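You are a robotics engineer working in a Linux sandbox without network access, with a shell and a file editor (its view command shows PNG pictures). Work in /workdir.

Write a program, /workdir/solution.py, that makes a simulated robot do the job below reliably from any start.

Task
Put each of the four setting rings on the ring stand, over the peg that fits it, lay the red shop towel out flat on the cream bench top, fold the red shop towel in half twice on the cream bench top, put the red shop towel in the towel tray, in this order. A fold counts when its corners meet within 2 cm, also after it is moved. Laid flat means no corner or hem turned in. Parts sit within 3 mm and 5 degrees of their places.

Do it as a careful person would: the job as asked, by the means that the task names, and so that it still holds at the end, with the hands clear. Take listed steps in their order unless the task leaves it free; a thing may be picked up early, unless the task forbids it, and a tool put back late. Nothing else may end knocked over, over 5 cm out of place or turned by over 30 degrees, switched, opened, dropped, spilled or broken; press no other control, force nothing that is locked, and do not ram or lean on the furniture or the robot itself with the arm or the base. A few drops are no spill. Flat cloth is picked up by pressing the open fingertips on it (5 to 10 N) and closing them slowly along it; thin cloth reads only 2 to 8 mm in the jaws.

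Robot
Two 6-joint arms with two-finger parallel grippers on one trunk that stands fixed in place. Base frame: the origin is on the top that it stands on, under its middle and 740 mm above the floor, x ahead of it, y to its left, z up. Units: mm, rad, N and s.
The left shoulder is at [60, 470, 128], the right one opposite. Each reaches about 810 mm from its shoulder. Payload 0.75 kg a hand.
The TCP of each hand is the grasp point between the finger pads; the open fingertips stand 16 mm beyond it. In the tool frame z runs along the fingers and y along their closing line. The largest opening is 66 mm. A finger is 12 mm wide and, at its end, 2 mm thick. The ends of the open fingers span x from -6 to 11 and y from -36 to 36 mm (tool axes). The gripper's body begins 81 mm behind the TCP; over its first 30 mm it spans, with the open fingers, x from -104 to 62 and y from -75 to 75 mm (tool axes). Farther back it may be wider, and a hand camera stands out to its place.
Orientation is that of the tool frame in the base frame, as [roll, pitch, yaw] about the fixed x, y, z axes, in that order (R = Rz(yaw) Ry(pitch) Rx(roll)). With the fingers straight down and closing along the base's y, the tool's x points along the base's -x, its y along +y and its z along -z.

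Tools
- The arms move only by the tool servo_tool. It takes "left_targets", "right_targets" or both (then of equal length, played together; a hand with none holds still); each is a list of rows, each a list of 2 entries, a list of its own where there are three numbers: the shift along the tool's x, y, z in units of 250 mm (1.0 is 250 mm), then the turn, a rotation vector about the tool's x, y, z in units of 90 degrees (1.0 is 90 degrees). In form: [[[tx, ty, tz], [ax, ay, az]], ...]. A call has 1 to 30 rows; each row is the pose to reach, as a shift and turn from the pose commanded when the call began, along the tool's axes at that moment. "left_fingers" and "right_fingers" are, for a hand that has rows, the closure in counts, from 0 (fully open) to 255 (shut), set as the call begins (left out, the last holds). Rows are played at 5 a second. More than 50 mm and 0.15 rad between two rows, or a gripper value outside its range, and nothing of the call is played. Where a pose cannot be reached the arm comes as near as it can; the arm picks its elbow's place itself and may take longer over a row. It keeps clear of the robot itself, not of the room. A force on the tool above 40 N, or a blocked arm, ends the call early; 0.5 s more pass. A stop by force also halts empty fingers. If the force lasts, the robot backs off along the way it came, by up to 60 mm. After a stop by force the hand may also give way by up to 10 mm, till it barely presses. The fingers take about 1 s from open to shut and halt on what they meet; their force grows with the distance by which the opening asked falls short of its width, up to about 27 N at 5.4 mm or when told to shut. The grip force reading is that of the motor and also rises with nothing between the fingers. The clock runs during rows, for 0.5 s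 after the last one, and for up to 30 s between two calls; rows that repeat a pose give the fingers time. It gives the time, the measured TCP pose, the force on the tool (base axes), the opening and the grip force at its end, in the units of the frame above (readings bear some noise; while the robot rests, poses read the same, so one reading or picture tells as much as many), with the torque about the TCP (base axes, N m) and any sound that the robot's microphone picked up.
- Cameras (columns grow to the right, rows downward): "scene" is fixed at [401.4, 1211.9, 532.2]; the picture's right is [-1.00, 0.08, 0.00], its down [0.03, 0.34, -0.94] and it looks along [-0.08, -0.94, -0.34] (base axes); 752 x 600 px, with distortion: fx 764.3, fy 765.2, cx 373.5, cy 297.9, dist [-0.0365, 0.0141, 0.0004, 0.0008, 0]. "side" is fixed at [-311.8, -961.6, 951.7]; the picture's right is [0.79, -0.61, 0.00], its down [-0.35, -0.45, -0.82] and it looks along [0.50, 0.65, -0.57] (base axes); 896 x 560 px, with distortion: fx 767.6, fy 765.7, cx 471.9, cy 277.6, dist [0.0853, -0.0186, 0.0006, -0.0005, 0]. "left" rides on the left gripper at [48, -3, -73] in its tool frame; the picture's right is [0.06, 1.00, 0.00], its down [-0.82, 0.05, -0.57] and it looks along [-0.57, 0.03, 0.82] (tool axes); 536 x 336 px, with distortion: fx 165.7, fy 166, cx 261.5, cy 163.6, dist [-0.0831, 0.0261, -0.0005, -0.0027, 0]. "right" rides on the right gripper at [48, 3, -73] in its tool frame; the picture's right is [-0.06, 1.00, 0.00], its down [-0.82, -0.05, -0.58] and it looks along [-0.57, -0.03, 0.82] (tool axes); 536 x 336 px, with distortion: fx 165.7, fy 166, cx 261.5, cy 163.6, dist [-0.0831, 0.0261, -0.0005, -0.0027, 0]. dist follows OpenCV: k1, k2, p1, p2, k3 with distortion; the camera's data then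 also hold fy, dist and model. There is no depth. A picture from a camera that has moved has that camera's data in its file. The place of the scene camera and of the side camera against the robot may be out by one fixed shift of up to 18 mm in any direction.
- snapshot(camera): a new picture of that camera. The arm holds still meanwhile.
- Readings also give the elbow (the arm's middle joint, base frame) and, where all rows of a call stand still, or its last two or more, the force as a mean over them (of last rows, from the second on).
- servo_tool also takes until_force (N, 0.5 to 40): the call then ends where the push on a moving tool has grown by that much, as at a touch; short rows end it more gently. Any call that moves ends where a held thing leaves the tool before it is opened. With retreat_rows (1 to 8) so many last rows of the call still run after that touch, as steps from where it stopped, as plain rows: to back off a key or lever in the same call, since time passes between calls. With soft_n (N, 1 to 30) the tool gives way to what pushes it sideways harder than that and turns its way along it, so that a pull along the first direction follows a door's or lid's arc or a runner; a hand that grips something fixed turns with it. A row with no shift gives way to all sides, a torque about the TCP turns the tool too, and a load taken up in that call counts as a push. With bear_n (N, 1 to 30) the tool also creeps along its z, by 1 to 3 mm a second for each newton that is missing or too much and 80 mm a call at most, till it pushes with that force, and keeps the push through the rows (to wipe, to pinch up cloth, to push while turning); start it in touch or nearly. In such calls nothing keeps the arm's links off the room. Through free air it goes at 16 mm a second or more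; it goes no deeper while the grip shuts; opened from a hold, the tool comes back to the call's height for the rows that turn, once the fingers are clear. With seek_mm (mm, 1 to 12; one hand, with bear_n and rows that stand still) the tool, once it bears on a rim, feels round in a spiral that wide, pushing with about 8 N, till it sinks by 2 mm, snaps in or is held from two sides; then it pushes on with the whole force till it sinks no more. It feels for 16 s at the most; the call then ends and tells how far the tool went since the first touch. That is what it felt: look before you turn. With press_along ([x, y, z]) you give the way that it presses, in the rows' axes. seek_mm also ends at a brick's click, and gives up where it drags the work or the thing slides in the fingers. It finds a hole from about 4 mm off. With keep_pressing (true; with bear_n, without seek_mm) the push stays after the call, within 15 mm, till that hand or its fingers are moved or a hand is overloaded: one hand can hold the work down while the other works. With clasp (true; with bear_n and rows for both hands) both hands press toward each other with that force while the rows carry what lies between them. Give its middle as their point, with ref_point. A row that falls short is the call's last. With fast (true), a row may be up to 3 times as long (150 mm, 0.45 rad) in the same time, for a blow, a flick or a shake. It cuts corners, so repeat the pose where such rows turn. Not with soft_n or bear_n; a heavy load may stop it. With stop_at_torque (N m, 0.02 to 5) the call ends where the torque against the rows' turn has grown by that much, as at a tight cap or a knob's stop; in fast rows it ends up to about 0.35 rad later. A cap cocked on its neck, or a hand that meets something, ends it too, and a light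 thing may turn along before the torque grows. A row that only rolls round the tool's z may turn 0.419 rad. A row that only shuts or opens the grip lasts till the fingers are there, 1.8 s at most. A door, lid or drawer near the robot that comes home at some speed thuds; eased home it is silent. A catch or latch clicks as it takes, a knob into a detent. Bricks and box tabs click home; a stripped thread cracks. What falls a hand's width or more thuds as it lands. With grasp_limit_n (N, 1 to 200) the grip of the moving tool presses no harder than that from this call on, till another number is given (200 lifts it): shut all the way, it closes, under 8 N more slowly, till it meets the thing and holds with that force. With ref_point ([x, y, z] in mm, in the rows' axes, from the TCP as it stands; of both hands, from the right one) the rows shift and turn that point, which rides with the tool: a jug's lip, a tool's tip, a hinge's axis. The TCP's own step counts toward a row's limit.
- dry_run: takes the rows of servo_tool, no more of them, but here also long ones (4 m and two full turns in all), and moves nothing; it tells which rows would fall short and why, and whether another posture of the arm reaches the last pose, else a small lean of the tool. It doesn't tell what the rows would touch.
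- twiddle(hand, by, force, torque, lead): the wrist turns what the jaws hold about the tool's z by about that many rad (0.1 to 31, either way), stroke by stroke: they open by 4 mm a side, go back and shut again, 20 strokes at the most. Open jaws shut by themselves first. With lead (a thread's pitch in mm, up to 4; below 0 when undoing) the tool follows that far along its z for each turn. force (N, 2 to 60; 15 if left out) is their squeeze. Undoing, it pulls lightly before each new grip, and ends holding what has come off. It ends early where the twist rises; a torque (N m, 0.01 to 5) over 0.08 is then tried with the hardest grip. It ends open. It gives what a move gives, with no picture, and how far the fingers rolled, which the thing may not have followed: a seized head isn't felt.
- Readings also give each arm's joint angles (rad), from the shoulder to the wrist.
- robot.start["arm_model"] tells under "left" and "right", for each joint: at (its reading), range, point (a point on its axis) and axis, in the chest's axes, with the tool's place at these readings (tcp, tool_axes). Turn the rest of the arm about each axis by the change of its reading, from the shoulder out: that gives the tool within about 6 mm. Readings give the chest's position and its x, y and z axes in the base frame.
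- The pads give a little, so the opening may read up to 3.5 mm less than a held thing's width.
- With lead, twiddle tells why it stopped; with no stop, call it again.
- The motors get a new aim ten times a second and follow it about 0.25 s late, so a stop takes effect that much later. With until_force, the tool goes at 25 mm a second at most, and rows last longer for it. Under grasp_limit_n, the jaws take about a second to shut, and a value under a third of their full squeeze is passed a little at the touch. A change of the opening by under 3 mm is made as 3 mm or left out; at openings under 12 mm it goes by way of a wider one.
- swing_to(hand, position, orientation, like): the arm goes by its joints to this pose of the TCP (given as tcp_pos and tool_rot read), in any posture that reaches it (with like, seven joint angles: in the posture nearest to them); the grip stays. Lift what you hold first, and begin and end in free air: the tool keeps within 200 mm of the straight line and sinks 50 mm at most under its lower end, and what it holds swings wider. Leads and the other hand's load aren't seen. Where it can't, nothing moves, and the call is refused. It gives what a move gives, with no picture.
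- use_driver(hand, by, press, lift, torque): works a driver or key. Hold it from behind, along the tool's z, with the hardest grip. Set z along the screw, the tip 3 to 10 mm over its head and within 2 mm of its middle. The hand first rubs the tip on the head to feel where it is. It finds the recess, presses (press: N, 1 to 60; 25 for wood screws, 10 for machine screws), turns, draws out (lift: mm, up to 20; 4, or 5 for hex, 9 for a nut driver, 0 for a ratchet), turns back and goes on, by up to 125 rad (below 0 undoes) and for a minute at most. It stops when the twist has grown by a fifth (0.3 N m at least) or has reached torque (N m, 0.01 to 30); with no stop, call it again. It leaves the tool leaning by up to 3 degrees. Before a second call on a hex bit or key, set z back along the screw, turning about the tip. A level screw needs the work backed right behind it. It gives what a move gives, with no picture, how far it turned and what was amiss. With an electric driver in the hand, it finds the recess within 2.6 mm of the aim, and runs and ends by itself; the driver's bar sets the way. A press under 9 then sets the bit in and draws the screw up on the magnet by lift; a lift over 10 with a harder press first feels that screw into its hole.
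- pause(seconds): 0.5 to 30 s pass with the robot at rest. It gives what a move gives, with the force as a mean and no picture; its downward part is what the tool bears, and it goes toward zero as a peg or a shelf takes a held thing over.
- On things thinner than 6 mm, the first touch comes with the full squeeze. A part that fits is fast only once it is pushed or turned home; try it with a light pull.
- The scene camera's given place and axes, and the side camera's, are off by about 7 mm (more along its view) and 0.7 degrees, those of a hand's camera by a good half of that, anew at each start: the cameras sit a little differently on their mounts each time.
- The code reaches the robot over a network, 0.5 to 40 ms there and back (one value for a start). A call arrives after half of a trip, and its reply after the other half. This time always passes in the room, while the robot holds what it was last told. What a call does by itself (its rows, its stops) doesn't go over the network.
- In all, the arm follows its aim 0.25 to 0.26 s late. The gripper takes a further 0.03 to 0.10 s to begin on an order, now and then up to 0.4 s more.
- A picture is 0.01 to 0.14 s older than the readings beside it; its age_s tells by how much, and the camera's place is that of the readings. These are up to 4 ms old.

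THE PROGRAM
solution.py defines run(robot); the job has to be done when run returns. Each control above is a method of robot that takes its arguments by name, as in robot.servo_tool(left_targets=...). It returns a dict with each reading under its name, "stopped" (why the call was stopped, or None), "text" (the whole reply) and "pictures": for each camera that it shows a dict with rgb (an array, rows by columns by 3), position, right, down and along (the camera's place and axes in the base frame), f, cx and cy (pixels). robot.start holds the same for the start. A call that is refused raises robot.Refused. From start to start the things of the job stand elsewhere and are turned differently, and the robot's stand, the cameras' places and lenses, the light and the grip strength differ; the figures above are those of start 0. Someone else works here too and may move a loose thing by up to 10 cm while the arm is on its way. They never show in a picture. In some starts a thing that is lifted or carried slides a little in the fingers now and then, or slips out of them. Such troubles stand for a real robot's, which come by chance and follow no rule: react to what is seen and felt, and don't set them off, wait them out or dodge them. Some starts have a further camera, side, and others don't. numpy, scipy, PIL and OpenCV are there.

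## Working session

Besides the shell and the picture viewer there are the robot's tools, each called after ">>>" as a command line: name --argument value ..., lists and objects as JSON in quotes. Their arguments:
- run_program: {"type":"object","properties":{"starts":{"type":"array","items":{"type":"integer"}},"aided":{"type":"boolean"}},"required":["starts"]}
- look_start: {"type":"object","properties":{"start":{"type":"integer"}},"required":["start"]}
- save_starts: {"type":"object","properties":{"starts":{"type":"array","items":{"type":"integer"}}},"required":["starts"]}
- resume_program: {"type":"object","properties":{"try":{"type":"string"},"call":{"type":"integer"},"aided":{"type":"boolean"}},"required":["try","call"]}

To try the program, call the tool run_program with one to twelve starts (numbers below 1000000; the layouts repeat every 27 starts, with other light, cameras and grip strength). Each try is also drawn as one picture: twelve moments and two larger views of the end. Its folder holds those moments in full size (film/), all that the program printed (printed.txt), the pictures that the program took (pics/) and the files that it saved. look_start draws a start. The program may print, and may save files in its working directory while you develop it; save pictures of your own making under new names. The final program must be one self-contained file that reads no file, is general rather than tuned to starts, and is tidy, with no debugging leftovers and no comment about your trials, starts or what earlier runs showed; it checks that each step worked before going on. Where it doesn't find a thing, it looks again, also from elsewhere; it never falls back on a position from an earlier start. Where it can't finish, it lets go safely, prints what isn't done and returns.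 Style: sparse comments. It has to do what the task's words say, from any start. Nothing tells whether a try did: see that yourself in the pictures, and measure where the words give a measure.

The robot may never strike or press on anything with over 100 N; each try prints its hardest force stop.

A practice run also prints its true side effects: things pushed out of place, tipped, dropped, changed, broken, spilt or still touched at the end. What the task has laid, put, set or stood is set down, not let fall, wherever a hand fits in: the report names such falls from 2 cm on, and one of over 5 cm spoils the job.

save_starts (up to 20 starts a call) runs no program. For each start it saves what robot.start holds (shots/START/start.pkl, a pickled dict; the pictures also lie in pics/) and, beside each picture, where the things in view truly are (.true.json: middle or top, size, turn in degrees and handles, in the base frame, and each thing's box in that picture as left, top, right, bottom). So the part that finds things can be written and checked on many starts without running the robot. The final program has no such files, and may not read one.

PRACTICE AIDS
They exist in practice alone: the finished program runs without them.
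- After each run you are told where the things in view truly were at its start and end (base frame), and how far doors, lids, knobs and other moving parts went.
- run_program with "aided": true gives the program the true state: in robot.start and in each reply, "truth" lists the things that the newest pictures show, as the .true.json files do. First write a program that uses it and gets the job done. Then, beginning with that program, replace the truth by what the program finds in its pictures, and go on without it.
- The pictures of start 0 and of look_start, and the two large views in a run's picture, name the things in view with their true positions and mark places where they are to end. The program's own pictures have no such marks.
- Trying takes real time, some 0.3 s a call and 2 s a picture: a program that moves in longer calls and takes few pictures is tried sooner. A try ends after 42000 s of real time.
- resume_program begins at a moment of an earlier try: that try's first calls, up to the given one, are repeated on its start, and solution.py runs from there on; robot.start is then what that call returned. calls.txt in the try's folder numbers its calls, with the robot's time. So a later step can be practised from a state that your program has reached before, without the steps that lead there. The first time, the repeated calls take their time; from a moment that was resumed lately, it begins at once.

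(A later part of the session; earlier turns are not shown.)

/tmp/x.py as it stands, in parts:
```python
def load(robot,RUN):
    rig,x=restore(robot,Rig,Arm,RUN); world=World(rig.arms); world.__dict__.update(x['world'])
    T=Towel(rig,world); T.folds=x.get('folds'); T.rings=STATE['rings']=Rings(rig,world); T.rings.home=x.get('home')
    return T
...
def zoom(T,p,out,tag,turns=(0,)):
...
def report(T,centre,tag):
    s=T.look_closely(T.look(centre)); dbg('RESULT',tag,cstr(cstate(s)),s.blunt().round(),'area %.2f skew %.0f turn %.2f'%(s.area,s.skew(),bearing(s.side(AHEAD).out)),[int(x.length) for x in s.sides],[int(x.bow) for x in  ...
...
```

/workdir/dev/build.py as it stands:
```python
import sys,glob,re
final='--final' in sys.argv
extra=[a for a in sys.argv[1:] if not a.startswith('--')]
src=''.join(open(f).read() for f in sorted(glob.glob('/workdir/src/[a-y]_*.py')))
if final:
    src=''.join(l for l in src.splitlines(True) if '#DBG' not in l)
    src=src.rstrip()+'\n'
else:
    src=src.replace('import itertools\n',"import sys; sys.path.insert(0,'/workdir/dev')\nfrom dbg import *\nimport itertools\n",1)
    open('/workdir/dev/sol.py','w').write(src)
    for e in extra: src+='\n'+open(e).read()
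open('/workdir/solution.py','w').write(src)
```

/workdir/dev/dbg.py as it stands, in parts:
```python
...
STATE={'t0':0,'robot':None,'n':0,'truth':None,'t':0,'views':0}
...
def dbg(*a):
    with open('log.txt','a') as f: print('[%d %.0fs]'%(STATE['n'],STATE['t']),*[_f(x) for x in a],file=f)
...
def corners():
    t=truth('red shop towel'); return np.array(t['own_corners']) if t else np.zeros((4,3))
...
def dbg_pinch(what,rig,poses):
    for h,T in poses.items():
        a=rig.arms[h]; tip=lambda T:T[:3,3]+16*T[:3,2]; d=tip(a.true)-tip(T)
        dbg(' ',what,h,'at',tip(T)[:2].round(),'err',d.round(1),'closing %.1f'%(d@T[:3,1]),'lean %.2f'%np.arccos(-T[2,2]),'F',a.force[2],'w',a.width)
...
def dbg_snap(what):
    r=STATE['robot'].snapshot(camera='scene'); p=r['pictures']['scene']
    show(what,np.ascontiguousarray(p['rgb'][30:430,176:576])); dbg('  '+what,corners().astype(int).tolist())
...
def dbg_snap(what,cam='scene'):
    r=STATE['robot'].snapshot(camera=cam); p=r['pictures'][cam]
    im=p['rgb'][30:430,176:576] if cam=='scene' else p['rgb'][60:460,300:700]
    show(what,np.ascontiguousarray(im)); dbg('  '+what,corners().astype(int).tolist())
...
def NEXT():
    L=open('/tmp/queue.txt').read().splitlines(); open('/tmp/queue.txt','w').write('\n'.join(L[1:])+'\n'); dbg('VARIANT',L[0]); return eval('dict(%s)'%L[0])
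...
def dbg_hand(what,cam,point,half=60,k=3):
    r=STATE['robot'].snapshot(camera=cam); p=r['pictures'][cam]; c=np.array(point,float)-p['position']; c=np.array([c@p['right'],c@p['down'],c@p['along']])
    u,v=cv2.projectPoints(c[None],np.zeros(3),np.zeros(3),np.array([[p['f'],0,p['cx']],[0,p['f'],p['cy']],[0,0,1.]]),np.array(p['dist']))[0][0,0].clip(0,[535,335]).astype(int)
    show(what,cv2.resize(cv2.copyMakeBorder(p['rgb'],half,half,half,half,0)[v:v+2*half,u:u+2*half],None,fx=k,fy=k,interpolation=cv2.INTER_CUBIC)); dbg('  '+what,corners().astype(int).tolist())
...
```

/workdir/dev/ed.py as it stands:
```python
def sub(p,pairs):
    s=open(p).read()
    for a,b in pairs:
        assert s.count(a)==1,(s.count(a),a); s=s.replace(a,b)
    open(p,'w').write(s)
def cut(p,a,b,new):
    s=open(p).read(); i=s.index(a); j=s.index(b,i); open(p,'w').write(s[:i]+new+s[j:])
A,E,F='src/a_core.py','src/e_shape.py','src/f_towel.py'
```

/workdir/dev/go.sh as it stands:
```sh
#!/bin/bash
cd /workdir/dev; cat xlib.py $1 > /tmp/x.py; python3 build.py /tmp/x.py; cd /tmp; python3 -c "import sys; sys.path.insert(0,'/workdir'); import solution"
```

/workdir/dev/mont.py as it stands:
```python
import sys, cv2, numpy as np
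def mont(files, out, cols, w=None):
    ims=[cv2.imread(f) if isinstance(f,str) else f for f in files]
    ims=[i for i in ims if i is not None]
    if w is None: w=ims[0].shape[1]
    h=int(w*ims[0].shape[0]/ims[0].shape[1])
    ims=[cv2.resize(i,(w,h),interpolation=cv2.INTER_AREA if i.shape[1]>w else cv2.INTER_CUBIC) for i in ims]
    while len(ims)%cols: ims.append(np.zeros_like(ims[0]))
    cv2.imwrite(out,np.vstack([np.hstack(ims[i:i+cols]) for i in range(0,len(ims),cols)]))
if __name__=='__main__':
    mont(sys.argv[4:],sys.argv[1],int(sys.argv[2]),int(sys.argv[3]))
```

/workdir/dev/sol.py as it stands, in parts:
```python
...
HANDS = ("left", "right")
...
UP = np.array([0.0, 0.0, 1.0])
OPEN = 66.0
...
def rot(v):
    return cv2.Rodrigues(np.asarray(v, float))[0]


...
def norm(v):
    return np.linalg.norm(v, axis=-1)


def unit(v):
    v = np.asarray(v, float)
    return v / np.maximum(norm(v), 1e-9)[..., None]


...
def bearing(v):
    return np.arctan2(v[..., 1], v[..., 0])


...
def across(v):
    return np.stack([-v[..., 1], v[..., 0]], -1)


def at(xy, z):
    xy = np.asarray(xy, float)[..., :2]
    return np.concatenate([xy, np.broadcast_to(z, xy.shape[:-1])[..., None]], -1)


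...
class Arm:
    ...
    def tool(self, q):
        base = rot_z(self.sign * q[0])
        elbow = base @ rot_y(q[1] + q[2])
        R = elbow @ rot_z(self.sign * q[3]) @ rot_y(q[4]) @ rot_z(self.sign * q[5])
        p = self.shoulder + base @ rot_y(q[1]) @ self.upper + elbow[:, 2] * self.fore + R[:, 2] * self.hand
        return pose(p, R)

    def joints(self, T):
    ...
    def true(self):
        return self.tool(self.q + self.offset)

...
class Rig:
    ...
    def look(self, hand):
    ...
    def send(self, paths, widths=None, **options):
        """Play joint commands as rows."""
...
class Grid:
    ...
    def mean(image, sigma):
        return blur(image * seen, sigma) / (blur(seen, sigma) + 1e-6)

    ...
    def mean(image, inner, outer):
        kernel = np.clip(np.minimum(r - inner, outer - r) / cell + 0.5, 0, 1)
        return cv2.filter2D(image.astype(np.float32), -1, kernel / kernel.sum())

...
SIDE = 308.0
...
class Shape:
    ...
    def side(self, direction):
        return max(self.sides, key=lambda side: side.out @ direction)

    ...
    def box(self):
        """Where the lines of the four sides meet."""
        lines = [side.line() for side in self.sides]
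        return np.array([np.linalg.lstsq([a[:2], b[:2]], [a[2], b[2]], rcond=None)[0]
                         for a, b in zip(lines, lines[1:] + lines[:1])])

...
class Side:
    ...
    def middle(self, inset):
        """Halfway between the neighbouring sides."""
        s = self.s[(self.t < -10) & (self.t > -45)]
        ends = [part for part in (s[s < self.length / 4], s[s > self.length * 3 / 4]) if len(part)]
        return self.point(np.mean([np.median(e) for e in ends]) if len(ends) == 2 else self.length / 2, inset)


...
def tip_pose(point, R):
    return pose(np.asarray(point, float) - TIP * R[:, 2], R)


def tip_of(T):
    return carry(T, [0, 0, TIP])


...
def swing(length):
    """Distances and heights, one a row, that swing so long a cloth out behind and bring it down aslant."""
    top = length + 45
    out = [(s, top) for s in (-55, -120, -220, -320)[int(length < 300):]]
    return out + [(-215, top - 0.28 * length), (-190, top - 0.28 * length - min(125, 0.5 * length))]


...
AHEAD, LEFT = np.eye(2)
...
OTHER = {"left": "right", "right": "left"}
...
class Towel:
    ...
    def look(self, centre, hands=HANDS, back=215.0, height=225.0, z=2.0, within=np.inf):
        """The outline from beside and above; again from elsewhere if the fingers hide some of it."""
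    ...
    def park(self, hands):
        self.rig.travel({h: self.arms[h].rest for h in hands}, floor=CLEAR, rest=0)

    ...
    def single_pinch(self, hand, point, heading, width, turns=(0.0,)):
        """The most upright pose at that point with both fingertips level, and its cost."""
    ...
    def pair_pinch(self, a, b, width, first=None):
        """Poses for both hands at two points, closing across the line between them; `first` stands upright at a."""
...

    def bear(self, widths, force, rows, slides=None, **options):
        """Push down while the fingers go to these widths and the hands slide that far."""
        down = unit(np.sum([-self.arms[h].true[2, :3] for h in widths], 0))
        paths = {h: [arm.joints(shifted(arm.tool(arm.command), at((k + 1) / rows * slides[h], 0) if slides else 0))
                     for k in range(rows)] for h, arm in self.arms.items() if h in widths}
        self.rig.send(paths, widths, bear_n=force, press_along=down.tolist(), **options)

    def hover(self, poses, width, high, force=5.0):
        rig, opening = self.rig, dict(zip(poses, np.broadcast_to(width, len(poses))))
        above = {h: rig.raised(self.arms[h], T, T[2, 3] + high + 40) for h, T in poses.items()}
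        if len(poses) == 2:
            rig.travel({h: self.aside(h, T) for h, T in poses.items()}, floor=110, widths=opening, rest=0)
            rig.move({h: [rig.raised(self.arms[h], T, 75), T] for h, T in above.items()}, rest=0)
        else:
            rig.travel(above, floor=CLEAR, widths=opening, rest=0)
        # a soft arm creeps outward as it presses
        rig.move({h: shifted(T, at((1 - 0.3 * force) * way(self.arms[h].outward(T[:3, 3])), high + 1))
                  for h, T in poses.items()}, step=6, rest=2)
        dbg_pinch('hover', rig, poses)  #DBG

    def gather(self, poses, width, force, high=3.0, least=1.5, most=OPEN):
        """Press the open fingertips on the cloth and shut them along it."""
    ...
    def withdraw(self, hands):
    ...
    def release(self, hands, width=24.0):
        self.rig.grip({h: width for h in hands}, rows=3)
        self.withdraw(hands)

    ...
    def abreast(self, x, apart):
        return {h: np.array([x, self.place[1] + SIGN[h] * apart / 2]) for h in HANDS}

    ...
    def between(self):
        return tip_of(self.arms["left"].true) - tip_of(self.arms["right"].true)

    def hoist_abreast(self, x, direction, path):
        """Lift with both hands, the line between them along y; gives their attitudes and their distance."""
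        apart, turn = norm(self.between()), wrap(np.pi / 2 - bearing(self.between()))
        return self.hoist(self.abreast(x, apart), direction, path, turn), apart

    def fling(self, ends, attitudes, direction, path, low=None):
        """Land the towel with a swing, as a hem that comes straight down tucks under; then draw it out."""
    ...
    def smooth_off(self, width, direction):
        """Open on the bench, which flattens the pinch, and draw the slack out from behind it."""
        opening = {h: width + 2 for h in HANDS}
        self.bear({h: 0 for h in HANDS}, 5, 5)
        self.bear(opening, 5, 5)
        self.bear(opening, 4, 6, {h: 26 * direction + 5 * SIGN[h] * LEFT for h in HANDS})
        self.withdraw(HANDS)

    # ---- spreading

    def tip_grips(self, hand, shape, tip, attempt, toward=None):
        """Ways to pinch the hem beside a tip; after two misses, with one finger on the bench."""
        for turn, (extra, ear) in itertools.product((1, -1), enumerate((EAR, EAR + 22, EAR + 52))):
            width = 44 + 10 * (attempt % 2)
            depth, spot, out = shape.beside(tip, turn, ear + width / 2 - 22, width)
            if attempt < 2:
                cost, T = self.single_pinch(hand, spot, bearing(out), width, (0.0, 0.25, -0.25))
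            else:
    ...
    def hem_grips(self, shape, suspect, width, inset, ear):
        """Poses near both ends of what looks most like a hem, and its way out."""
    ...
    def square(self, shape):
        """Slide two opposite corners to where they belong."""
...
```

```bash
cd /workdir && grep -h "STAGE" runs/147_*/log.txt | cut -c1-200 | head -40; python3 - <<'E'
import pickle
d=pickle.load(open('/workdir/runs/147_start540/ck_last.pkl','rb'))
print(d['things']['red shop towel'])
E
ls runs | tail -8; cat /tmp/queue.txt; cat dev/r.sh; cat dev/res.sh
```

```text
[415 666s] STAGE flat near [312, 309, 308, 308] max 441 open 1.00 | seen [308, 307, 311, 313] lacks 5 strays 5 area 1.021 | [[414, 214, 8], [102, 200, 1], [118, -109, 1], [426, -99, 1]]
[434 698s] STAGE step1 near [11, 11, 4, 4] max 321 open 0.50 | seen [156, 314, 157, 312] lacks 8 strays 3 area 0.523 | [[220, 200, 1], [213, 192, 1], [223, -121, 2], [224, -117, 1]]
[462 740s] STAGE step2 near [20, 6, 8, 6] max 33 open 0.27 | seen [164, 171, 156, 152] lacks 15 strays 18 area 0.272 | [[210, 147, 1], [202, 129, 2], [201, 115, 2], [202, 123, 2]]
[548 904s] STAGE flat near [309, 310, 310, 309] max 441 open 0.98 | seen [307, 312, 312, 307] lacks 6 strays 3 area 1.016 | [[101, -119, 10], [413, -110, 1], [400, 200, 1], [90, 190, 1]]
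[567 935s] STAGE step1 near [11, 11, 5, 5] max 317 open 0.51 | seen [157, 314, 158, 312] lacks 6 strays 4 area 0.525 | [[224, -121, 11], [227, -119, 1], [217, 196, 1], [212, 194, 2]]
[595 978s] STAGE step2 near [9, 9, 2, 2] max 13 open 0.26 | seen [158, 157, 150, 158] lacks 5 strays 4 area 0.258 | [[203, 113, 1], [207, 121, 2], [198, 125, 3], [199, 124, 5]]
[612 1011s] STAGE step3 near [4, 4, 6, 6] max 10 open 0.25 | seen [157, 150, 154, 163] lacks 4 strays 6 area 0.261 | [[263, -257, 5], [266, -257, 7], [260, -257, 11], [259, -263, 12]]
[583 845s] STAGE flat near [315, 309, 309, 313] max 446 open 1.00 | seen [313, 314, 311, 317] lacks 4 strays 4 area 1.044 | [[542, 199, 1], [545, -116, 2], [236, -125, 10], [225, 188, 1]]
[602 879s] STAGE step1 near [7, 12, 12, 7] max 321 open 0.50 | seen [159, 317, 159, 317] lacks 5 strays 2 area 0.537 | [[216, 195, 1], [216, -122, 1], [216, -126, 12], [213, 189, 1]]
[630 925s] STAGE step2 near [6, 6, 13, 8] max 16 open 0.27 | seen [159, 157, 155, 157] lacks 5 strays 3 area 0.265 | [[216, 127, 4], [222, 128, 2], [215, 114, 1], [215, 123, 11]]
[647 957s] STAGE step3 near [7, 7, 8, 7] max 11 open 0.27 | seen [154, 163, 157, 163] lacks 2 strays 1 area 0.272 | [[241, -256, 10], [247, -255, 7], [243, -262, 5], [242, -260, 16]]
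[418 656s] STAGE flat near [310, 310, 311, 311] max 444 open 0.98 | seen [309, 310, 312, 311] lacks 3 strays 4 area 1.026 | [[100, 212, 1], [410, 215, 4], [414, -102, 5], [103, -99, 3]]
[437 689s] STAGE step1 near [4, 4, 12, 12] max 320 open 0.50 | seen [157, 315, 160, 313] lacks 11 strays 8 area 0.529 | [[215, 205, 4], [217, 203, 1], [226, -115, 1], [219, -106, 4]]
[465 729s] STAGE step2 near [3, 2, 2, 14] max 16 open 0.26 | seen [154, 157, 155, 157] lacks 5 strays 3 area 0.259 | [[205, 139, 5], [207, 139, 3], [208, 139, 1], [214, 126, 1]]
[482 760s] STAGE step3 near [3, 2, 2, 6] max 9 open 0.27 | seen [152, 164, 160, 164] lacks 5 strays 3 area 0.273 | [[199, -210, 11], [199, -209, 8], [199, -210, 6], [203, -215, 5]]
[1238 2107s] STAGE flat near [309, 309, 305, 305] max 440 open 0.97 | seen [309, 302, 305, 315] lacks 8 strays 4 area 1.004 | [[109, -104, 1], [418, -111, 1], [424, 203, 11], [119, 208, 1]]
[1257 2140s] STAGE step1 near [8, 8, 8, 8] max 319 open 0.52 | seen [155, 309, 158, 313] lacks 4 strays 2 area 0.519 | [[219, -125, 4], [226, -122, 1], [226, 194, 1], [220, 189, 1]]
[1285 2185s] STAGE step2 near [9, 3, 3, 4] max 11 open 0.26 | seen [154, 155, 151, 157] lacks 5 strays 3 area 0.253 | [[202, 111, 1], [205, 119, 2], [204, 122, 3], [202, 119, 4]]
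[1302 2218s] STAGE step3 near [8, 2, 2, 5] max 12 open 0.26 | seen [154, 162, 157, 162] lacks 4 strays 2 area 0.270 | [[240, -265, 5], [246, -260, 7], [245, -259, 8], [247, -259, 13]]
[416 643s] STAGE flat near [308, 311, 311, 308] max 441 open 1.00 | seen [310, 310, 313, 313] lacks 5 strays 2 area 1.030 | [[102, -126, 2], [102, 186, 3], [413, 183, 1], [410, -130, 7]]
[435 675s] STAGE step1 near [3, 10, 10, 3] max 316 open 0.49 | seen [158, 313, 157, 313] lacks 6 strays 4 area 0.526 | [[215, -125, 4], [214, 187, 5], [223, 191, 3], [215, -124, 1]]
[463 713s] STAGE step2 near [11, 5, 5, 5] max 14 open 0.26 | seen [151, 157, 158, 158] lacks 8 strays 3 area 0.259 | [[210, 111, 2], [204, 118, 9], [208, 120, 8], [211, 124, 7]]
[480 746s] STAGE step3 near [8, 2, 2, 4] max 9 open 0.26 | seen [151, 165, 159, 163] lacks 4 strays 3 area 0.272 | [[246, -266, 6], [243, -262, 14], [244, -261, 12], [247, -259, 12]]
[1227 1989s] STAGE flat near [305, 313, 311, 305] max 441 open 1.00 | seen [314, 312, 307, 309] lacks 3 strays 3 area 1.023 | [[107, -127, 3], [103, 186, 1], [417, 186, 1], [412, -125, 1]]
[1246 2022s] STAGE step1 near [3, 7, 7, 3] max 318 open 0.49 | seen [155, 311, 158, 314] lacks 5 strays 4 area 0.523 | [[224, -126, 4], [222, 186, 2], [225, 192, 1], [224, -125, 1]]
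[1274 2064s] STAGE step2 near [11, 6, 6, 8] max 17 open 0.26 | seen [155, 157, 157, 157] lacks 4 strays 4 area 0.260 | [[216, 113, 1], [211, 123, 5], [212, 129, 5], [218, 124, 2]]
[1291 2098s] STAGE step3 near [8, 3, 3, 6] max 10 open 0.26 | seen [153, 163, 157, 164] lacks 4 strays 2 area 0.272 | [[249, -264, 5], [249, -258, 11], [247, -256, 10], [252, -257, 6]]
[1515 2645s] STAGE flat near [308, 308, 308, 308] max 439 open 0.98 | seen [308, 313, 315, 310] lacks 8 strays 4 area 1.027 | [[410, 216, 1], [102, 211, 1], [108, -99, 4], [416, -96, 1]]
[1534 2682s] STAGE step1 near [6, 6, 6, 6] max 316 open 0.50 | seen [157, 312, 159, 311] lacks 7 strays 6 area 0.523 | [[222, 210, 5], [217, 206, 5], [226, -106, 6], [223, -105, 1]]
[1562 2720s] STAGE step2 near [5, 7, 11, 5] max 16 open 0.26 | seen [156, 159, 153, 157] lacks 7 strays 5 area 0.259 | [[206, 151, 4], [204, 143, 5], [212, 137, 1], [209, 147, 3]]
[1579 2756s] STAGE step3 near [5, 7, 6, 5] max 11 open 0.26 | seen [155, 164, 155, 163] lacks 4 strays 3 area 0.270 | [[225, -194, 11], [223, -205, 11], [225, -203, 5], [225, -197, 7]]
[422 671s] STAGE flat near [307, 307, 311, 308] max 442 open 0.98 | seen [313, 313, 309, 305] lacks 5 strays 8 area 1.019 | [[95, 179, 1], [105, -128, 1], [419, -122, 5], [403, 189, 5]]
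[441 704s] STAGE step1 near [5, 8, 8, 5] max 318 open 0.51 | seen [158, 315, 152, 312] lacks 5 strays 4 area 0.521 | [[211, 199, 1], [213, -113, 3], [218, -119, 1], [216, 198, 1]]
[469 745s] STAGE step2 near [4, 8, 4, 4] max 12 open 0.26 | seen [158, 158, 152, 152] lacks 3 strays 3 area 0.257 | [[204, 135, 5], [206, 125, 1], [204, 132, 3], [208, 136, 4]]
[486 778s] STAGE step3 near [3, 4, 4, 3] max 9 open 0.26 | seen [156, 162, 153, 164] lacks 5 strays 3 area 0.269 | [[252, -252, 10], [252, -258, 5], [251, -255, 7], [255, -251, 9]]
[375 551s] STAGE flat near [312, 312, 316, 312] max 445 open 0.99 | seen [310, 312, 306, 314] lacks 4 strays 6 area 1.025 | [[100, 190, 1], [108, -122, 1], [424, -115, 3], [412, 203, 1]]
[394 584s] STAGE step1 near [6, 6, 6, 6] max 318 open 0.50 | seen [158, 315, 152, 311] lacks 4 strays 3 area 0.520 | [[215, 211, 5], [214, -102, 3], [218, -106, 1], [221, 212, 4]]
[408 611s] STAGE step1 near [4, 2, 2, 4] max 311 open 0.50 | seen [156, 311, 152, 313] lacks 3 strays 2 area 0.514 | [[218, 213, 5], [209, -97, 3], [209, -97, 1], [222, 214, 4]]
[436 648s] STAGE step2 near [18, 23, 25, 18] max 43 open 0.28 | seen [154, 172, 169, 160] lacks 22 strays 31 area 0.277 | [[216, 151, 7], [227, 132, 1], [202, 130, 3], [231, 161, 6]]
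[913 1465s] STAGE flat near [303, 304, 312, 303] max 437 open 0.97 | seen [300, 306, 313, 307] lacks 8 strays 7 area 0.995 | [[104, -104, 4], [95, 200, 1], [407, 211, 3], [407, -103, 6]]
{'name': 'red shop towel', 'centre': [329.0, -338.0, 9.0], 'corners': [[396.0, -426.0, 20.0], [415.0, -269.0, 12.0], [260.0, -257.0, 11.0], [250.0, -409.0, 21.0]], 'top_z': 34.0, 'own_corners': [[263.0, -257.0, 5.0], [266.0, -257.0, 7.0], [260.0, -257.0, 11.0], [259.0, -263.0, 12.0]], 'lies_open': 0.25}
147_start548
147_start549
147_start551
147_start552
148_start307
149_start307
150_start307
151_start307

#!/bin/bash
cd /workdir; date; for d in $(ls -d runs/* | tail -$1); do echo @${d:5:3}; grep -hE "RESULT|CRASH|Error|Trouble|TROUBLE|STAGE|STACK" $d/log.txt | grep -v before | sed 's/^\[\([0-9]*\) [0-9]*s\] \(RESULT\|STACK\)//' | cut -c1-150; done
#!/bin/bash
# res.sh n : logs of the last n runs and a montage of their RESULT shapes
cd /workdir; date; F=""
for d in $(ls -d runs/* | tail -$1); do grep -hE "VARIANT|RESULT|nip[01]|OP |CRASH|Error|Trouble|TROUBLE|STAGE" $d/log.txt | cut -d'|' -f1,2 | cut -c1-170
for n in $(grep -hE "RESULT|STAGE" $d/log.txt | grep -v before | cut -d' ' -f1 | tr -d '['); do F="$F $(printf '%s/%04d_shape.png' $d $n)"; done; done
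python3 dev/mont.py /tmp/m.png 5 320 $F
```

```bash
cd /workdir && cat > dev/x_s2.py <<'E'
def ear(s,k):
    B=s.box(); b=B[norm(B-corners()[k,:2]).argmin()]; d=norm(s.rim-b); foot=s.rim[d<d.min()+1.5].mean(0)
    return b,unit(b-foot+10*unit(b-s.centre)),d.min()
def bear2(T,hand,w,force,rows,slide,turn):
    arm=T.arms[hand]; C=arm.tool(arm.command)
    path=[arm.joints(tip_pose(tip_of(C)+at(t*slide,0),rot(t*turn)@C[:3,:3])) for t in np.arange(1,rows+1)/rows]
    T.rig.send({hand:path},{hand:w},bear_n=force,press_along=(-arm.true[2,:3]).tolist())
def stroke(T,corner,out,d,tilt=0.03,inset=None,force=5,pics=1,W=66,then=()):
    inset=inset or 2*d+18
    hand='left' if out[1]>0 else 'right'; spot=corner-inset*out; arm=T.arms[hand]; axis=at(across(out),0)
    P=T.single_pinch(hand,spot+35*out,bearing(across(out)),OPEN,(0.0,0.2,-0.2))[1]
    P=tip_pose(at(spot,0),rot(-tilt*axis)@P[:3,:3])
    T.park([OTHER[hand]]); T.hover({hand:P},0,4); T.bear({hand:0},force,6)
    see=lambda: (dbg_pinch('stroke',T.rig,{hand:P}), dbg('   slope',arm.true[2,1]*np.sign(arm.true[:2,1]@out)*100), pics and dbg_hand('n',hand,at(corner-20*out,5),60,3))
    see()
    T.bear({hand:W},force,7,{hand:(W/2+3)*out}); see()
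    for w,sl,turn,f in then: bear2(T,hand,w,f,4,sl*out,turn*axis); see()
    T.withdraw([hand])
def run0(robot):
    v=NEXT(); T=load(robot,v.pop('ck')); k=v['k']
    s=report(T,corners()[:,:2].mean(0),'before')
    for op in v['ops']:
        b,out,d=ear(s,k); dbg('ear',b,out,d)
        if isinstance(op,dict): stroke(T,b,out,d,**op); s=report(T,s.centre,'stroked')
        elif op=='z': zoom(T,b-10*out,out,'z',(1.2,))
        elif op=='s': T.square(s); s=report(T,s.centre,'squared')
E
bash dev/go.sh x_s2.py; cat > /tmp/queue.txt <<'E'
ck='145_start307/ck_215',k=3,ops=[dict(),dict(inset=48,W=40,tilt=0.05,then=[(40,0,0.055,7),(10,0,0,7),(42,0,0,5),(42,0,-0.05,5),(66,15,0,5)])]
E
```

```text
(no output)
```

>>> resume_program --try "145_start307" --call 215 --aided true

```text
start 307: the program ran to its end; ended at 401 s after 60 calls; force stops 0; side effects: none; picture: runs/152_start307/film.png
truly, at the start (base frame, mm): ring stand middle [523.0, 306.0, 21.0], turned 7.0 degrees; tiny setting ring middle [628.0, -235.0, 8.0], turned -108.0 degrees; small setting ring middle [564.0, -315.0, 8.0], turned 28.0 degrees; middle setting ring middle [498.0, -215.0, 8.0], turned 88.0 degrees; large setting ring middle [581.0, -113.0, 8.0], turned 62.0 degrees; red shop towel middle [303.0, 429.0, 20.0], its own corners [[286.0, 424.0, 1.0], [237.0, 378.0, 16.0], [253.0, 390.0, 19.0], [338.0, 532.0, 1.0]], 22% lying open; cream bench top top [335.0, 30.0, 0.0], turned -90.0 degrees; towel tray top [320.0, -320.0, 4.0], turned -90.0 degrees; towel tray middle [320.0, -320.0, 15.0], turned -90.0 degrees
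truly, at the end (base frame, mm): ring stand middle [523.0, 306.0, 21.0], turned 7.0 degrees; tiny setting ring middle [628.0, -235.0, 8.0], turned -108.0 degrees; small setting ring middle [564.0, -315.0, 8.0], turned 28.0 degrees; middle setting ring middle [498.0, -215.0, 8.0], turned 88.0 degrees; large setting ring middle [581.0, -113.0, 8.0], turned 62.0 degrees; red shop towel middle [278.0, 29.0, 1.0], its own corners [[416.0, -143.0, 1.0], [104.0, -105.0, 2.0], [137.0, 201.0, 1.0], [442.0, 169.0, 6.0]], 98% lying open; cream bench top top [335.0, 30.0, 0.0], turned -90.0 degrees; towel tray top [320.0, -320.0, 4.0], turned -90.0 degrees; towel tray middle [320.0, -320.0, 15.0], turned -90.0 degrees
```

```bash
cd /workdir; grep -E "RESULT|stroke|slope|  n |ear|CRASH" runs/152_start307/log.txt | cut -c1-170; python3 dev/mont.py /tmp/m.png 5 300 runs/152_start307/*_n.png
```

```text
[227 342s] RESULT before .1/1 .9/2 .9/1 B20/21 [ 1.  2. 14. -3.] area 0.99 skew -15 turn -0.03 [302, 313, 307, 285] [7, 4, 18, 6] top 21.00
[227 342s] ear [437.6  163.91] [0.84 0.54] 22.44
[231 353s]   stroke left at [385. 130.] err [ 1.9 -1.6  1.3] closing 0.8 lean 0.03 F 7.92 w 0.00
[231 353s]    slope 3.30
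[232 353s]   n [[410, -149, 1], [96, -109, 2], [133, 195, 1], [425, 149, 21]]
[233 355s]   stroke left at [385. 130.] err [25.8 16.8  2.3] closing 30.8 lean 0.03 F 6.40 w 65.90
[233 355s]    slope 3.03
[234 355s]   n [[410, -149, 1], [96, -109, 2], [132, 195, 1], [429, 157, 15]]
[246 367s] RESULT stroked .1/1 .10/2 .7/1 B7/15 [ 1.  2.  8. -3.] area 0.99 skew -11 turn -0.07 [303, 313, 304, 298] [7, 4, 7, 5] top 15.00
[246 367s] ear [435.83 162.24] [0.79 0.61] 12.07
[250 378s]   stroke left at [398. 133.] err [ 1.4 -1.1  1.7] closing 0.5 lean 0.05 F 7.90 w 0.00
[250 378s]    slope 5.46
[251 378s]   n [[410, -149, 1], [96, -109, 2], [132, 195, 1], [430, 156, 17]]
[252 380s]   stroke left at [398. 133.] err [14.7 13.3  2.7] closing 19.9 lean 0.05 F 5.70 w 40.20
[252 380s]    slope 5.01
[253 380s]   n [[410, -149, 1], [96, -109, 2], [132, 195, 1], [433, 164, 2]]
[254 381s]   stroke left at [398. 133.] err [16.3 13.4  1.6] closing 21.2 lean 0.05 F 9.40 w 40.00
[254 381s]    slope -0.05
[255 381s]   n [[410, -149, 1], [96, -109, 2], [132, 195, 1], [435, 164, 0]]
[256 384s]   stroke left at [398. 133.] err [17.3 14.3  1.6] closing 22.5 lean 0.05 F 9.18 w 9.20
[256 384s]    slope -0.05
[257 384s]   n [[416, -143, 1], [104, -105, 2], [137, 201, 1], [423, 154, 0]]
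[258 386s]   stroke left at [398. 133.] err [17.1 14.6  1.6] closing 22.5 lean 0.05 F 7.67 w 41.90
[258 386s]    slope -0.05
[259 386s]   n [[416, -143, 1], [104, -105, 2], [137, 201, 1], [436, 165, 0]]
[260 387s]   stroke left at [398. 133.] err [18.1 14.7  2.3] closing 23.4 lean 0.05 F 13.10 w 42.40
[260 387s]    slope 3.99
[261 387s]   n [[416, -143, 1], [104, -105, 2], [137, 201, 1], [434, 166, 1]]
[262 388s]   stroke left at [398. 133.] err [26.  23.1  3. ] closing 34.8 lean 0.05 F 3.70 w 65.90
[262 388s]    slope 4.07
[263 388s]   n [[416, -143, 1], [104, -105, 2], [137, 201, 1], [429, 168, 8]]
[275 401s] RESULT stroked .2/1 .8/2 .5/1 .4/6 [ 1.  3.  1. -1.] area 1.01 skew -5 turn -0.09 [304, 311, 309, 306] [6, 4, 5, 4] top 9.00
```

View /tmp/m.png

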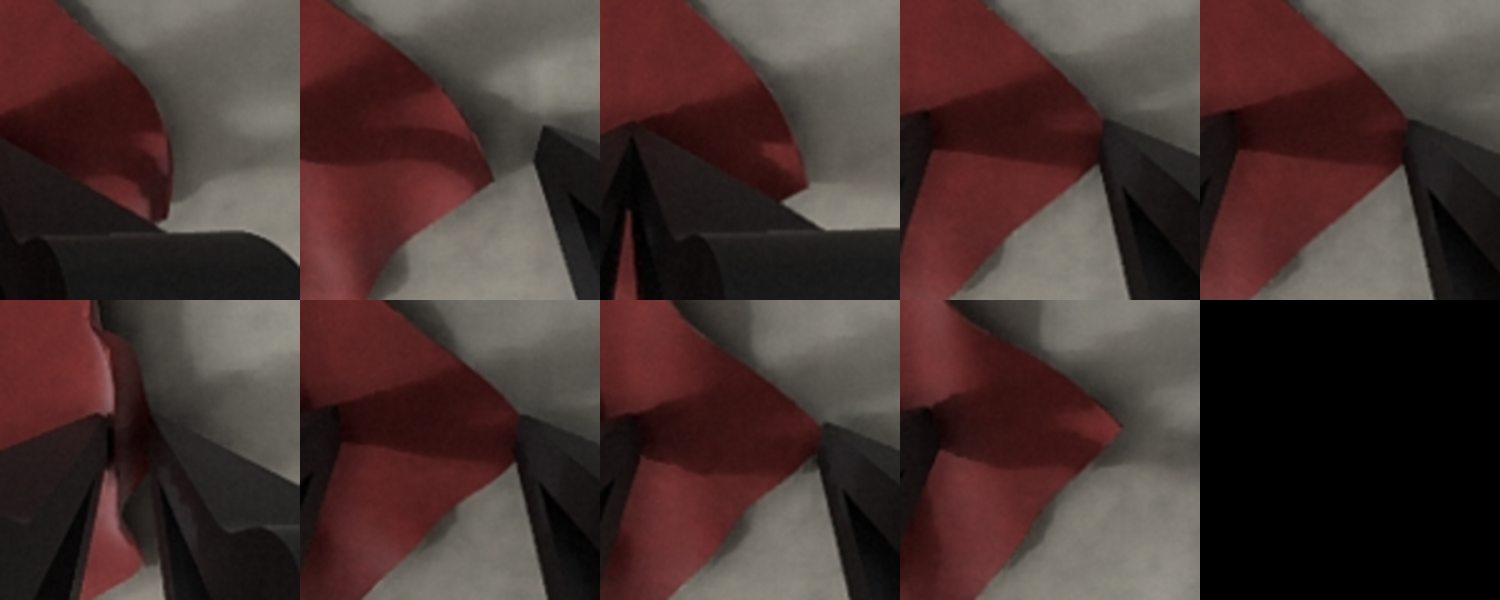

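```bash
cd /workdir && cat > /tmp/queue.txt <<'E'
ck='145_start307/ck_215',k=3,ops=[dict(inset=58,W=50,tilt=0.04,pics=0,then=[(50,0,0.045,7),(12,0,0,7),(54,0,0,5)])]
ck='145_start307/ck_215',k=3,ops=[dict(inset=50,W=42,tilt=0.05,pics=0,then=[(42,0,0.055,7),(10,0,0,7),(46,0,0,5)])]
E
```

```text
(no output)
```

>>> resume_program --try "145_start307" --call 215 --aided true

```text
start 307: the program ran to its end; ended at 372 s after 32 calls; force stops 0; side effects: none; picture: runs/153_start307/film.png
truly, at the start (base frame, mm): ring stand middle [523.0, 306.0, 21.0], turned 7.0 degrees; tiny setting ring middle [628.0, -235.0, 8.0], turned -108.0 degrees; small setting ring middle [564.0, -315.0, 8.0], turned 28.0 degrees; middle setting ring middle [498.0, -215.0, 8.0], turned 88.0 degrees; large setting ring middle [581.0, -113.0, 8.0], turned 62.0 degrees; red shop towel middle [303.0, 429.0, 20.0], its own corners [[286.0, 424.0, 1.0], [237.0, 378.0, 16.0], [253.0, 390.0, 19.0], [338.0, 532.0, 1.0]], 22% lying open; cream bench top top [335.0, 30.0, 0.0], turned -90.0 degrees; towel tray top [320.0, -320.0, 4.0], turned -90.0 degrees; towel tray middle [320.0, -320.0, 15.0], turned -90.0 degrees
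truly, at the end (base frame, mm): ring stand middle [523.0, 306.0, 21.0], turned 7.0 degrees; tiny setting ring middle [628.0, -235.0, 8.0], turned -108.0 degrees; small setting ring middle [564.0, -315.0, 8.0], turned 28.0 degrees; middle setting ring middle [498.0, -215.0, 8.0], turned 88.0 degrees; large setting ring middle [581.0, -113.0, 8.0], turned 62.0 degrees; red shop towel middle [281.0, 31.0, 2.0], its own corners [[419.0, -141.0, 1.0], [107.0, -101.0, 2.0], [142.0, 204.0, 1.0], [445.0, 166.0, 6.0]], 98% lying open; cream bench top top [335.0, 30.0, 0.0], turned -90.0 degrees; towel tray top [320.0, -320.0, 4.0], turned -90.0 degrees; towel tray middle [320.0, -320.0, 15.0], turned -90.0 degrees
```

>>> resume_program --try "145_start307" --call 215 --aided true

```text
start 307: the program ran to its end; ended at 373 s after 32 calls; force stops 0; side effects: none; picture: runs/154_start307/film.png
truly, at the start (base frame, mm): ring stand middle [523.0, 306.0, 21.0], turned 7.0 degrees; tiny setting ring middle [628.0, -235.0, 8.0], turned -108.0 degrees; small setting ring middle [564.0, -315.0, 8.0], turned 28.0 degrees; middle setting ring middle [498.0, -215.0, 8.0], turned 88.0 degrees; large setting ring middle [581.0, -113.0, 8.0], turned 62.0 degrees; red shop towel middle [303.0, 429.0, 20.0], its own corners [[286.0, 424.0, 1.0], [237.0, 378.0, 16.0], [253.0, 390.0, 19.0], [338.0, 532.0, 1.0]], 22% lying open; cream bench top top [335.0, 30.0, 0.0], turned -90.0 degrees; towel tray top [320.0, -320.0, 4.0], turned -90.0 degrees; towel tray middle [320.0, -320.0, 15.0], turned -90.0 degrees
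truly, at the end (base frame, mm): ring stand middle [523.0, 306.0, 21.0], turned 7.0 degrees; tiny setting ring middle [628.0, -235.0, 8.0], turned -108.0 degrees; small setting ring middle [564.0, -315.0, 8.0], turned 28.0 degrees; middle setting ring middle [498.0, -215.0, 8.0], turned 88.0 degrees; large setting ring middle [581.0, -113.0, 8.0], turned 62.0 degrees; red shop towel middle [280.0, 31.0, 2.0], its own corners [[417.0, -143.0, 1.0], [105.0, -101.0, 2.0], [141.0, 205.0, 1.0], [446.0, 165.0, 7.0]], 98% lying open; cream bench top top [335.0, 30.0, 0.0], turned -90.0 degrees; towel tray top [320.0, -320.0, 4.0], turned -90.0 degrees; towel tray middle [320.0, -320.0, 15.0], turned -90.0 degrees
```

```bash
cd /workdir; for r in 153 154; do grep -E "RESULT|  n |CRASH" runs/${r}_start307/log.txt | cut -c1-170; done
```

```text
[227 342s] RESULT before .2/1 .10/2 .9/1 B20/21 [ 0.  2. 14. -4.] area 0.99 skew -16 turn -0.02 [303, 313, 308, 286] [8, 4, 18, 7] top 21.00
[247 372s] RESULT stroked .2/1 .8/2 .4/1 .6/6 [ 1.  3.  3. -2.] area 1.00 skew -8 turn -0.09 [305, 312, 305, 305] [7, 4, 6, 5] top 11.00
[227 342s] RESULT before .2/1 .10/2 .9/1 B20/21 [ 0.  2. 14. -4.] area 0.99 skew -16 turn -0.02 [303, 313, 308, 286] [8, 4, 18, 7] top 21.00
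[247 373s] RESULT stroked .2/1 .8/2 .6/1 .5/7 [-2.  1.  2.  4.] area 1.01 skew 8 turn -0.10 [305, 306, 311, 307] [5, 6, 3, 5] top 10.00
```

```bash
cd /workdir && python3 - <<'E'
import sys; sys.path.insert(0,'dev')
from ed import *
cut(F,"    def bear(self, widths","    def hover(",'''    def bear(self, widths, force, rows, slides=None, turn=0 * UP):
        """Push down while the fingers go to these widths and their tips slide and turn that far."""
        down, paths = unit(np.sum([-self.arms[h].true[2, :3] for h in widths], 0)), {}
        for h in widths:
            T, slide = self.arms[h].tool(self.arms[h].command), at(slides[h], 0) if slides else 0
            paths[h] = [self.arms[h].joints(tip_pose(tip_of(T) + t * slide, rot(t * turn) @ T[:3, :3]))
                        for t in np.arange(1, rows + 1) / rows]
        self.rig.send(paths, widths, bear_n=force, press_along=down.tolist())

''')
sub(F,[("    # ---- spreading\n",'''    def uncurl(self, poses, out, width):
        """One finger holds while the other strokes a curl open; half a pinch then bends its crease back."""
        tilt = 2.1 / width * at(across(out), 0)
        self.hover({h: tip_pose(tip_of(T), rot(-tilt) @ T[:3, :3]) for h, T in poses.items()}, 0, 4)
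        for opening, force, rows, slide, turn in ((0, 5, 6, 0, 0), (width, 5, 7, width / 2 + 3, 0), (width, 7, 3, 0, 1.1),
                                                  (11, 7, 3, 0, 0), (width + 4, 5, 4, 0, 0)):
            self.bear(dict.fromkeys(poses, opening), force, rows, dict.fromkeys(poses, slide * out), turn * tilt)
            dbg_curl(self, poses, out)  #DBG
        self.withdraw(poses)

    # ---- spreading
''')])
open('dev/dbg.py','a').write('''
def dbg_curl(T,poses,out):
    if STATE.get('curlpics'):
        for h,P in poses.items(): dbg_hand('n'+h,h,P[:3,3]*[1,1,0]+np.r_[25*out,5],70,2)
''')
E
grep -n "bear(" src/*.py | grep -v "def " | grep -i "keep\|option"
cat > dev/x_s3.py <<'E'
def flip(T,s,d,width=38,inset=23,low=9,rel=30,back=28,W=62,see=1,lean=0):
    poses,out=T.hem_grips(s,-10*d*AHEAD,width,inset,20)
    T.gather(poses,width,8); out=-out
    direction=AHEAD*np.sign(across(out)@T.between()[:2])
    end,path=480.0 if direction[0]>0 else 165.0,swing(SIDE-inset-15)
    attitudes,apart=T.hoist_abreast(end,direction,path+[(0,0)])
    dbg_snap('hang3'); ends=T.abreast(end,apart)
    T.fling(ends,attitudes,direction,path,low)
    T.release(HANDS,rel)
    c=T.place*[0,1]+[end-115*direction[0],0]
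    if see: s=report(T,c,'released'); dbg('edge at',(s.side(direction).middle(0)[0]-end)*direction[0],((corners()[:,0]-end)*direction[0]).tolist(),corners()[:,2])
    T.uncurl(T.pair_pinch(*[p-back*direction for p in ends.values()],OPEN),direction,W)
    s=report(T,c,'uncurled'); dbg('edge at',(s.side(direction).middle(0)[0]-end)*direction[0],((corners()[:,0]-end)*direction[0]).tolist(),corners()[:,2]); return s
def run0(robot):
    v=NEXT(); T=load(robot,v.pop('ck')); STATE['curlpics']=v.get('pics')
    s=T.look(corners()[:,:2].mean(0))
    for op in v['ops']: s=flip(T,s,**op)
E
bash dev/go.sh x_s3.py; cat > /tmp/queue.txt <<'E'
ck='145_start307/ck_215',pics=1,ops=[dict(d=-1)]
E
```

```text
(no output)
```

>>> resume_program --try "145_start307" --call 215 --aided true

```text
start 307: the program ran to its end; ended at 403 s after 63 calls; force stops 0; side effects: none; picture: runs/155_start307/film.png
truly, at the start (base frame, mm): ring stand middle [523.0, 306.0, 21.0], turned 7.0 degrees; tiny setting ring middle [628.0, -235.0, 8.0], turned -108.0 degrees; small setting ring middle [564.0, -315.0, 8.0], turned 28.0 degrees; middle setting ring middle [498.0, -215.0, 8.0], turned 88.0 degrees; large setting ring middle [581.0, -113.0, 8.0], turned 62.0 degrees; red shop towel middle [303.0, 429.0, 20.0], its own corners [[286.0, 424.0, 1.0], [237.0, 378.0, 16.0], [253.0, 390.0, 19.0], [338.0, 532.0, 1.0]], 22% lying open; cream bench top top [335.0, 30.0, 0.0], turned -90.0 degrees; towel tray top [320.0, -320.0, 4.0], turned -90.0 degrees; towel tray middle [320.0, -320.0, 15.0], turned -90.0 degrees
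truly, at the end (base frame, mm): ring stand middle [523.0, 306.0, 21.0], turned 7.0 degrees; tiny setting ring middle [628.0, -235.0, 8.0], turned -108.0 degrees; small setting ring middle [564.0, -315.0, 8.0], turned 28.0 degrees; middle setting ring middle [498.0, -215.0, 8.0], turned 88.0 degrees; large setting ring middle [581.0, -113.0, 8.0], turned 62.0 degrees; red shop towel middle [398.0, 25.0, 3.0], its own corners [[255.0, -136.0, 5.0], [526.0, -124.0, 11.0], [533.0, 180.0, 14.0], [276.0, 148.0, 1.0]], 89% lying open; cream bench top top [335.0, 30.0, 0.0], turned -90.0 degrees; towel tray top [320.0, -320.0, 4.0], turned -90.0 degrees; towel tray middle [320.0, -320.0, 15.0], turned -90.0 degrees
```

```bash
cd /workdir; for r in 155; do grep -E "RESULT|edge at|  nleft|CRASH|Error" runs/${r}_start307/log.txt | cut -c1-170; done; python3 dev/mont.py /tmp/m.png 5 280 runs/155_start307/*_nleft.png runs/155_start307/*_nright.png runs/155_start307/*_shape.png
```

```text
[246 375s] RESULT released .4/5 A25/3 A20/1 A43/1 [12.  3.  8.  4.] area 0.90 skew -20 turn -0.06 [251, 313, 268, 300] [3, 25, 3, 5] top 16.00
[246 375s] edge at 10.59 [-264.0, -17.0, -2.0, -231.0] [5. 3. 1. 1.]
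[251 383s]   nleft [[215, -127, 5], [463, -117, 3], [480, 183, 1], [249, 158, 1]]
[254 385s]   nleft [[212, -125, 5], [518, -113, 17], [510, 178, 2], [248, 158, 1]]
[257 387s]   nleft [[213, -124, 5], [525, -117, 10], [512, 178, 1], [249, 159, 1]]
[260 390s]   nleft [[255, -136, 5], [503, -118, 8], [489, 180, 1], [277, 149, 1]]
[263 392s]   nleft [[255, -136, 5], [529, -120, 7], [515, 178, 1], [277, 148, 1]]
[278 403s] RESULT uncurled .2/5 B2/11 B8/14 A46/1 [13.  2.  6.  6.] area 0.92 skew -19 turn -0.03 [259, 312, 270, 293] [7, 23, 4, 6] top 31.00
[278 403s] edge at 54.22 [-225.0, 46.0, 53.0, -204.0] [ 5. 11. 14.  1.]
```

View /tmp/m.png

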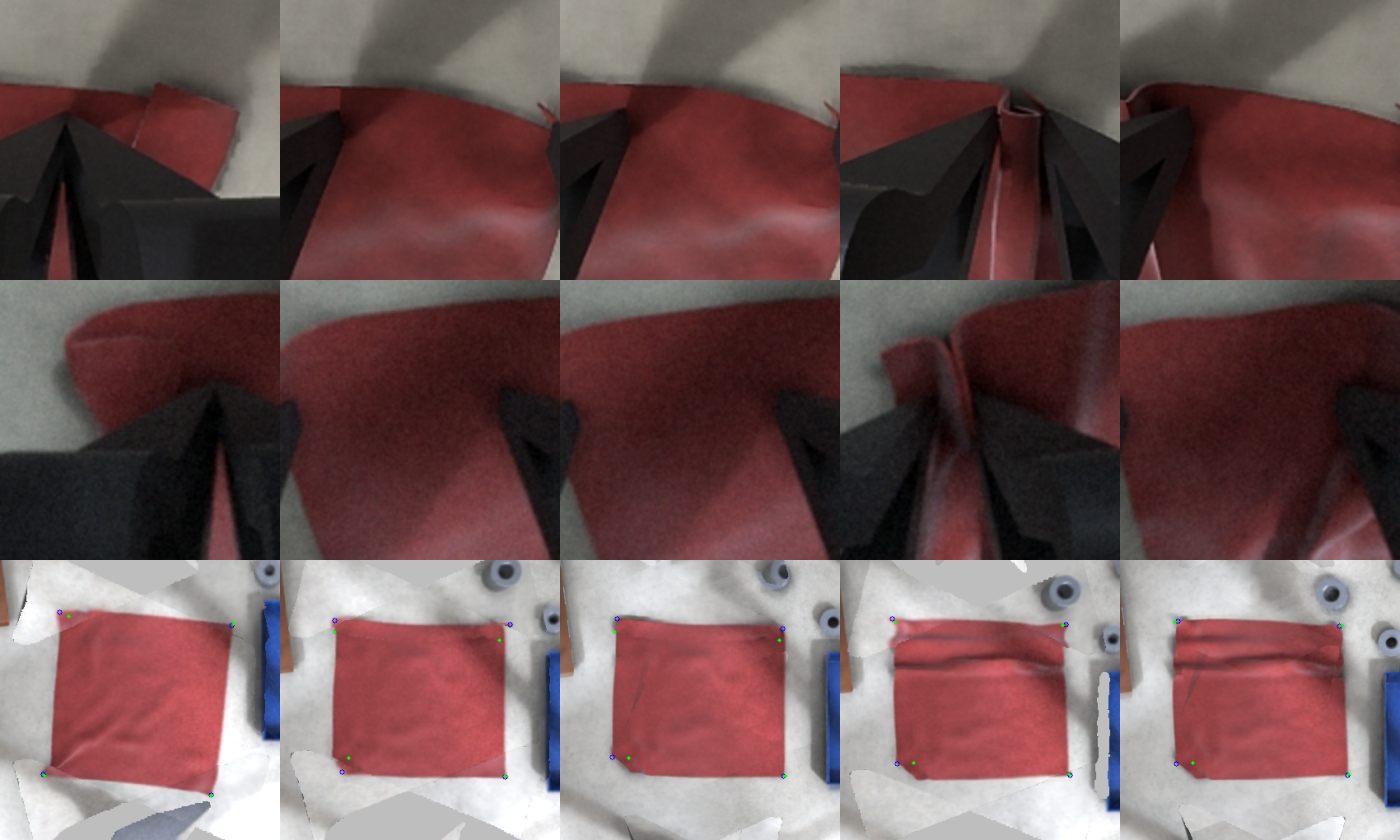

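```bash
cd /workdir && python3 - <<'E'
import sys; sys.path.insert(0,'dev')
from ed import *
cut(F,"        for opening, force, rows, slide, turn in ((0, 5, 6","            dbg_curl",'''        self.bear(dict.fromkeys(poses, 0), 5, 6)
        half, shut = width / 2, width - 34
        shut = width - STATE.get('shut', 34)  #DBG
        for opening, force, rows, slide, turn in ((width, 5, 7, half + 3, 0), (width, 7, 3, 0, 1.1),
                                                  (shut, 7, 4, shut / 2 - half, 0), (width, 5, 4, half - shut / 2 + 5, 0)):
            self.bear(dict.fromkeys(poses, opening), force, rows, dict.fromkeys(poses, slide * out), turn * tilt)
''')
E
bash dev/go.sh x_s3.py; cat > /tmp/queue.txt <<'E'
ck='145_start307/ck_215',pics=1,ops=[dict(d=-1,see=0,back=25,W=54),dict(d=1,see=0,back=25,W=54,low=20)]
E
```

```text
(no output)
```

>>> resume_program --try "145_start307" --call 215 --aided true

```text
start 307: the program ran to its end; ended at 449 s after 98 calls; force stops 0; side effects: none; picture: runs/156_start307/film.png
truly, at the start (base frame, mm): ring stand middle [523.0, 306.0, 21.0], turned 7.0 degrees; tiny setting ring middle [628.0, -235.0, 8.0], turned -108.0 degrees; small setting ring middle [564.0, -315.0, 8.0], turned 28.0 degrees; middle setting ring middle [498.0, -215.0, 8.0], turned 88.0 degrees; large setting ring middle [581.0, -113.0, 8.0], turned 62.0 degrees; red shop towel middle [303.0, 429.0, 20.0], its own corners [[286.0, 424.0, 1.0], [237.0, 378.0, 16.0], [253.0, 390.0, 19.0], [338.0, 532.0, 1.0]], 22% lying open; cream bench top top [335.0, 30.0, 0.0], turned -90.0 degrees; towel tray top [320.0, -320.0, 4.0], turned -90.0 degrees; towel tray middle [320.0, -320.0, 15.0], turned -90.0 degrees
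truly, at the end (base frame, mm): ring stand middle [523.0, 306.0, 21.0], turned 7.0 degrees; tiny setting ring middle [628.0, -235.0, 8.0], turned -108.0 degrees; small setting ring middle [564.0, -315.0, 8.0], turned 28.0 degrees; middle setting ring middle [498.0, -215.0, 8.0], turned 88.0 degrees; large setting ring middle [581.0, -113.0, 8.0], turned 62.0 degrees; red shop towel middle [252.0, 49.0, 3.0], its own corners [[418.0, -87.0, 1.0], [127.0, -97.0, 19.0], [192.0, 192.0, 4.0], [366.0, 212.0, 19.0]], 82% lying open; cream bench top top [335.0, 30.0, 0.0], turned -90.0 degrees; towel tray top [320.0, -320.0, 4.0], turned -90.0 degrees; towel tray middle [320.0, -320.0, 15.0], turned -90.0 degrees
```

```bash
cd /workdir; for r in 156; do grep -E "RESULT|edge at|  nleft|CRASH|Error" runs/${r}_start307/log.txt | cut -c1-170; python3 dev/mont.py /tmp/m.png 5 240 runs/${r}_start307/*_nleft.png runs/${r}_start307/*_nright.png runs/${r}_start307/*_shape.png; done
```

```text
[243 377s]   nleft [[214, -109, 2], [510, -109, 8], [514, 182, 2], [248, 196, 1]]
[246 378s]   nleft [[214, -109, 2], [511, -108, 4], [515, 183, 1], [248, 196, 1]]
[249 380s]   nleft [[222, -108, 2], [481, -112, 4], [488, 185, 1], [255, 197, 1]]
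[252 382s]   nleft [[222, -107, 2], [516, -109, 4], [520, 183, 1], [253, 197, 1]]
[267 393s] RESULT uncurled .1/2 B23/12 .8/2 .11/1 [5. 2. 8. 5.] area 0.91 skew -2 turn -0.04 [277, 304, 297, 289] [8, 4, 10, 24] top 22.00
[267 393s] edge at 19.52 [-258.0, 41.0, 33.0, -227.0] [ 2. 12.  2.  1.]
[289 433s]   nleft [[426, -87, 1], [127, -90, 2], [197, 190, 4], [372, 213, 19]]
[292 434s]   nleft [[425, -87, 1], [126, -90, 1], [197, 190, 4], [371, 213, 19]]
[295 436s]   nleft [[411, -91, 1], [153, -96, 1], [199, 188, 5], [363, 209, 19]]
[298 438s]   nleft [[418, -92, 1], [121, -93, 1], [197, 188, 4], [371, 210, 19]]
[313 449s] RESULT uncurled .1/1 B27/19 B51/4 B14/19 [ 5.  3.  2. 13.] area 0.84 skew -4 turn 0.18 [230, 294, 289, 303] [9, 21, 10, 12] top 20.00
[313 449s] edge at 16.52 [-253.0, 38.0, -27.0, -201.0] [ 1. 19.  4. 19.]
```

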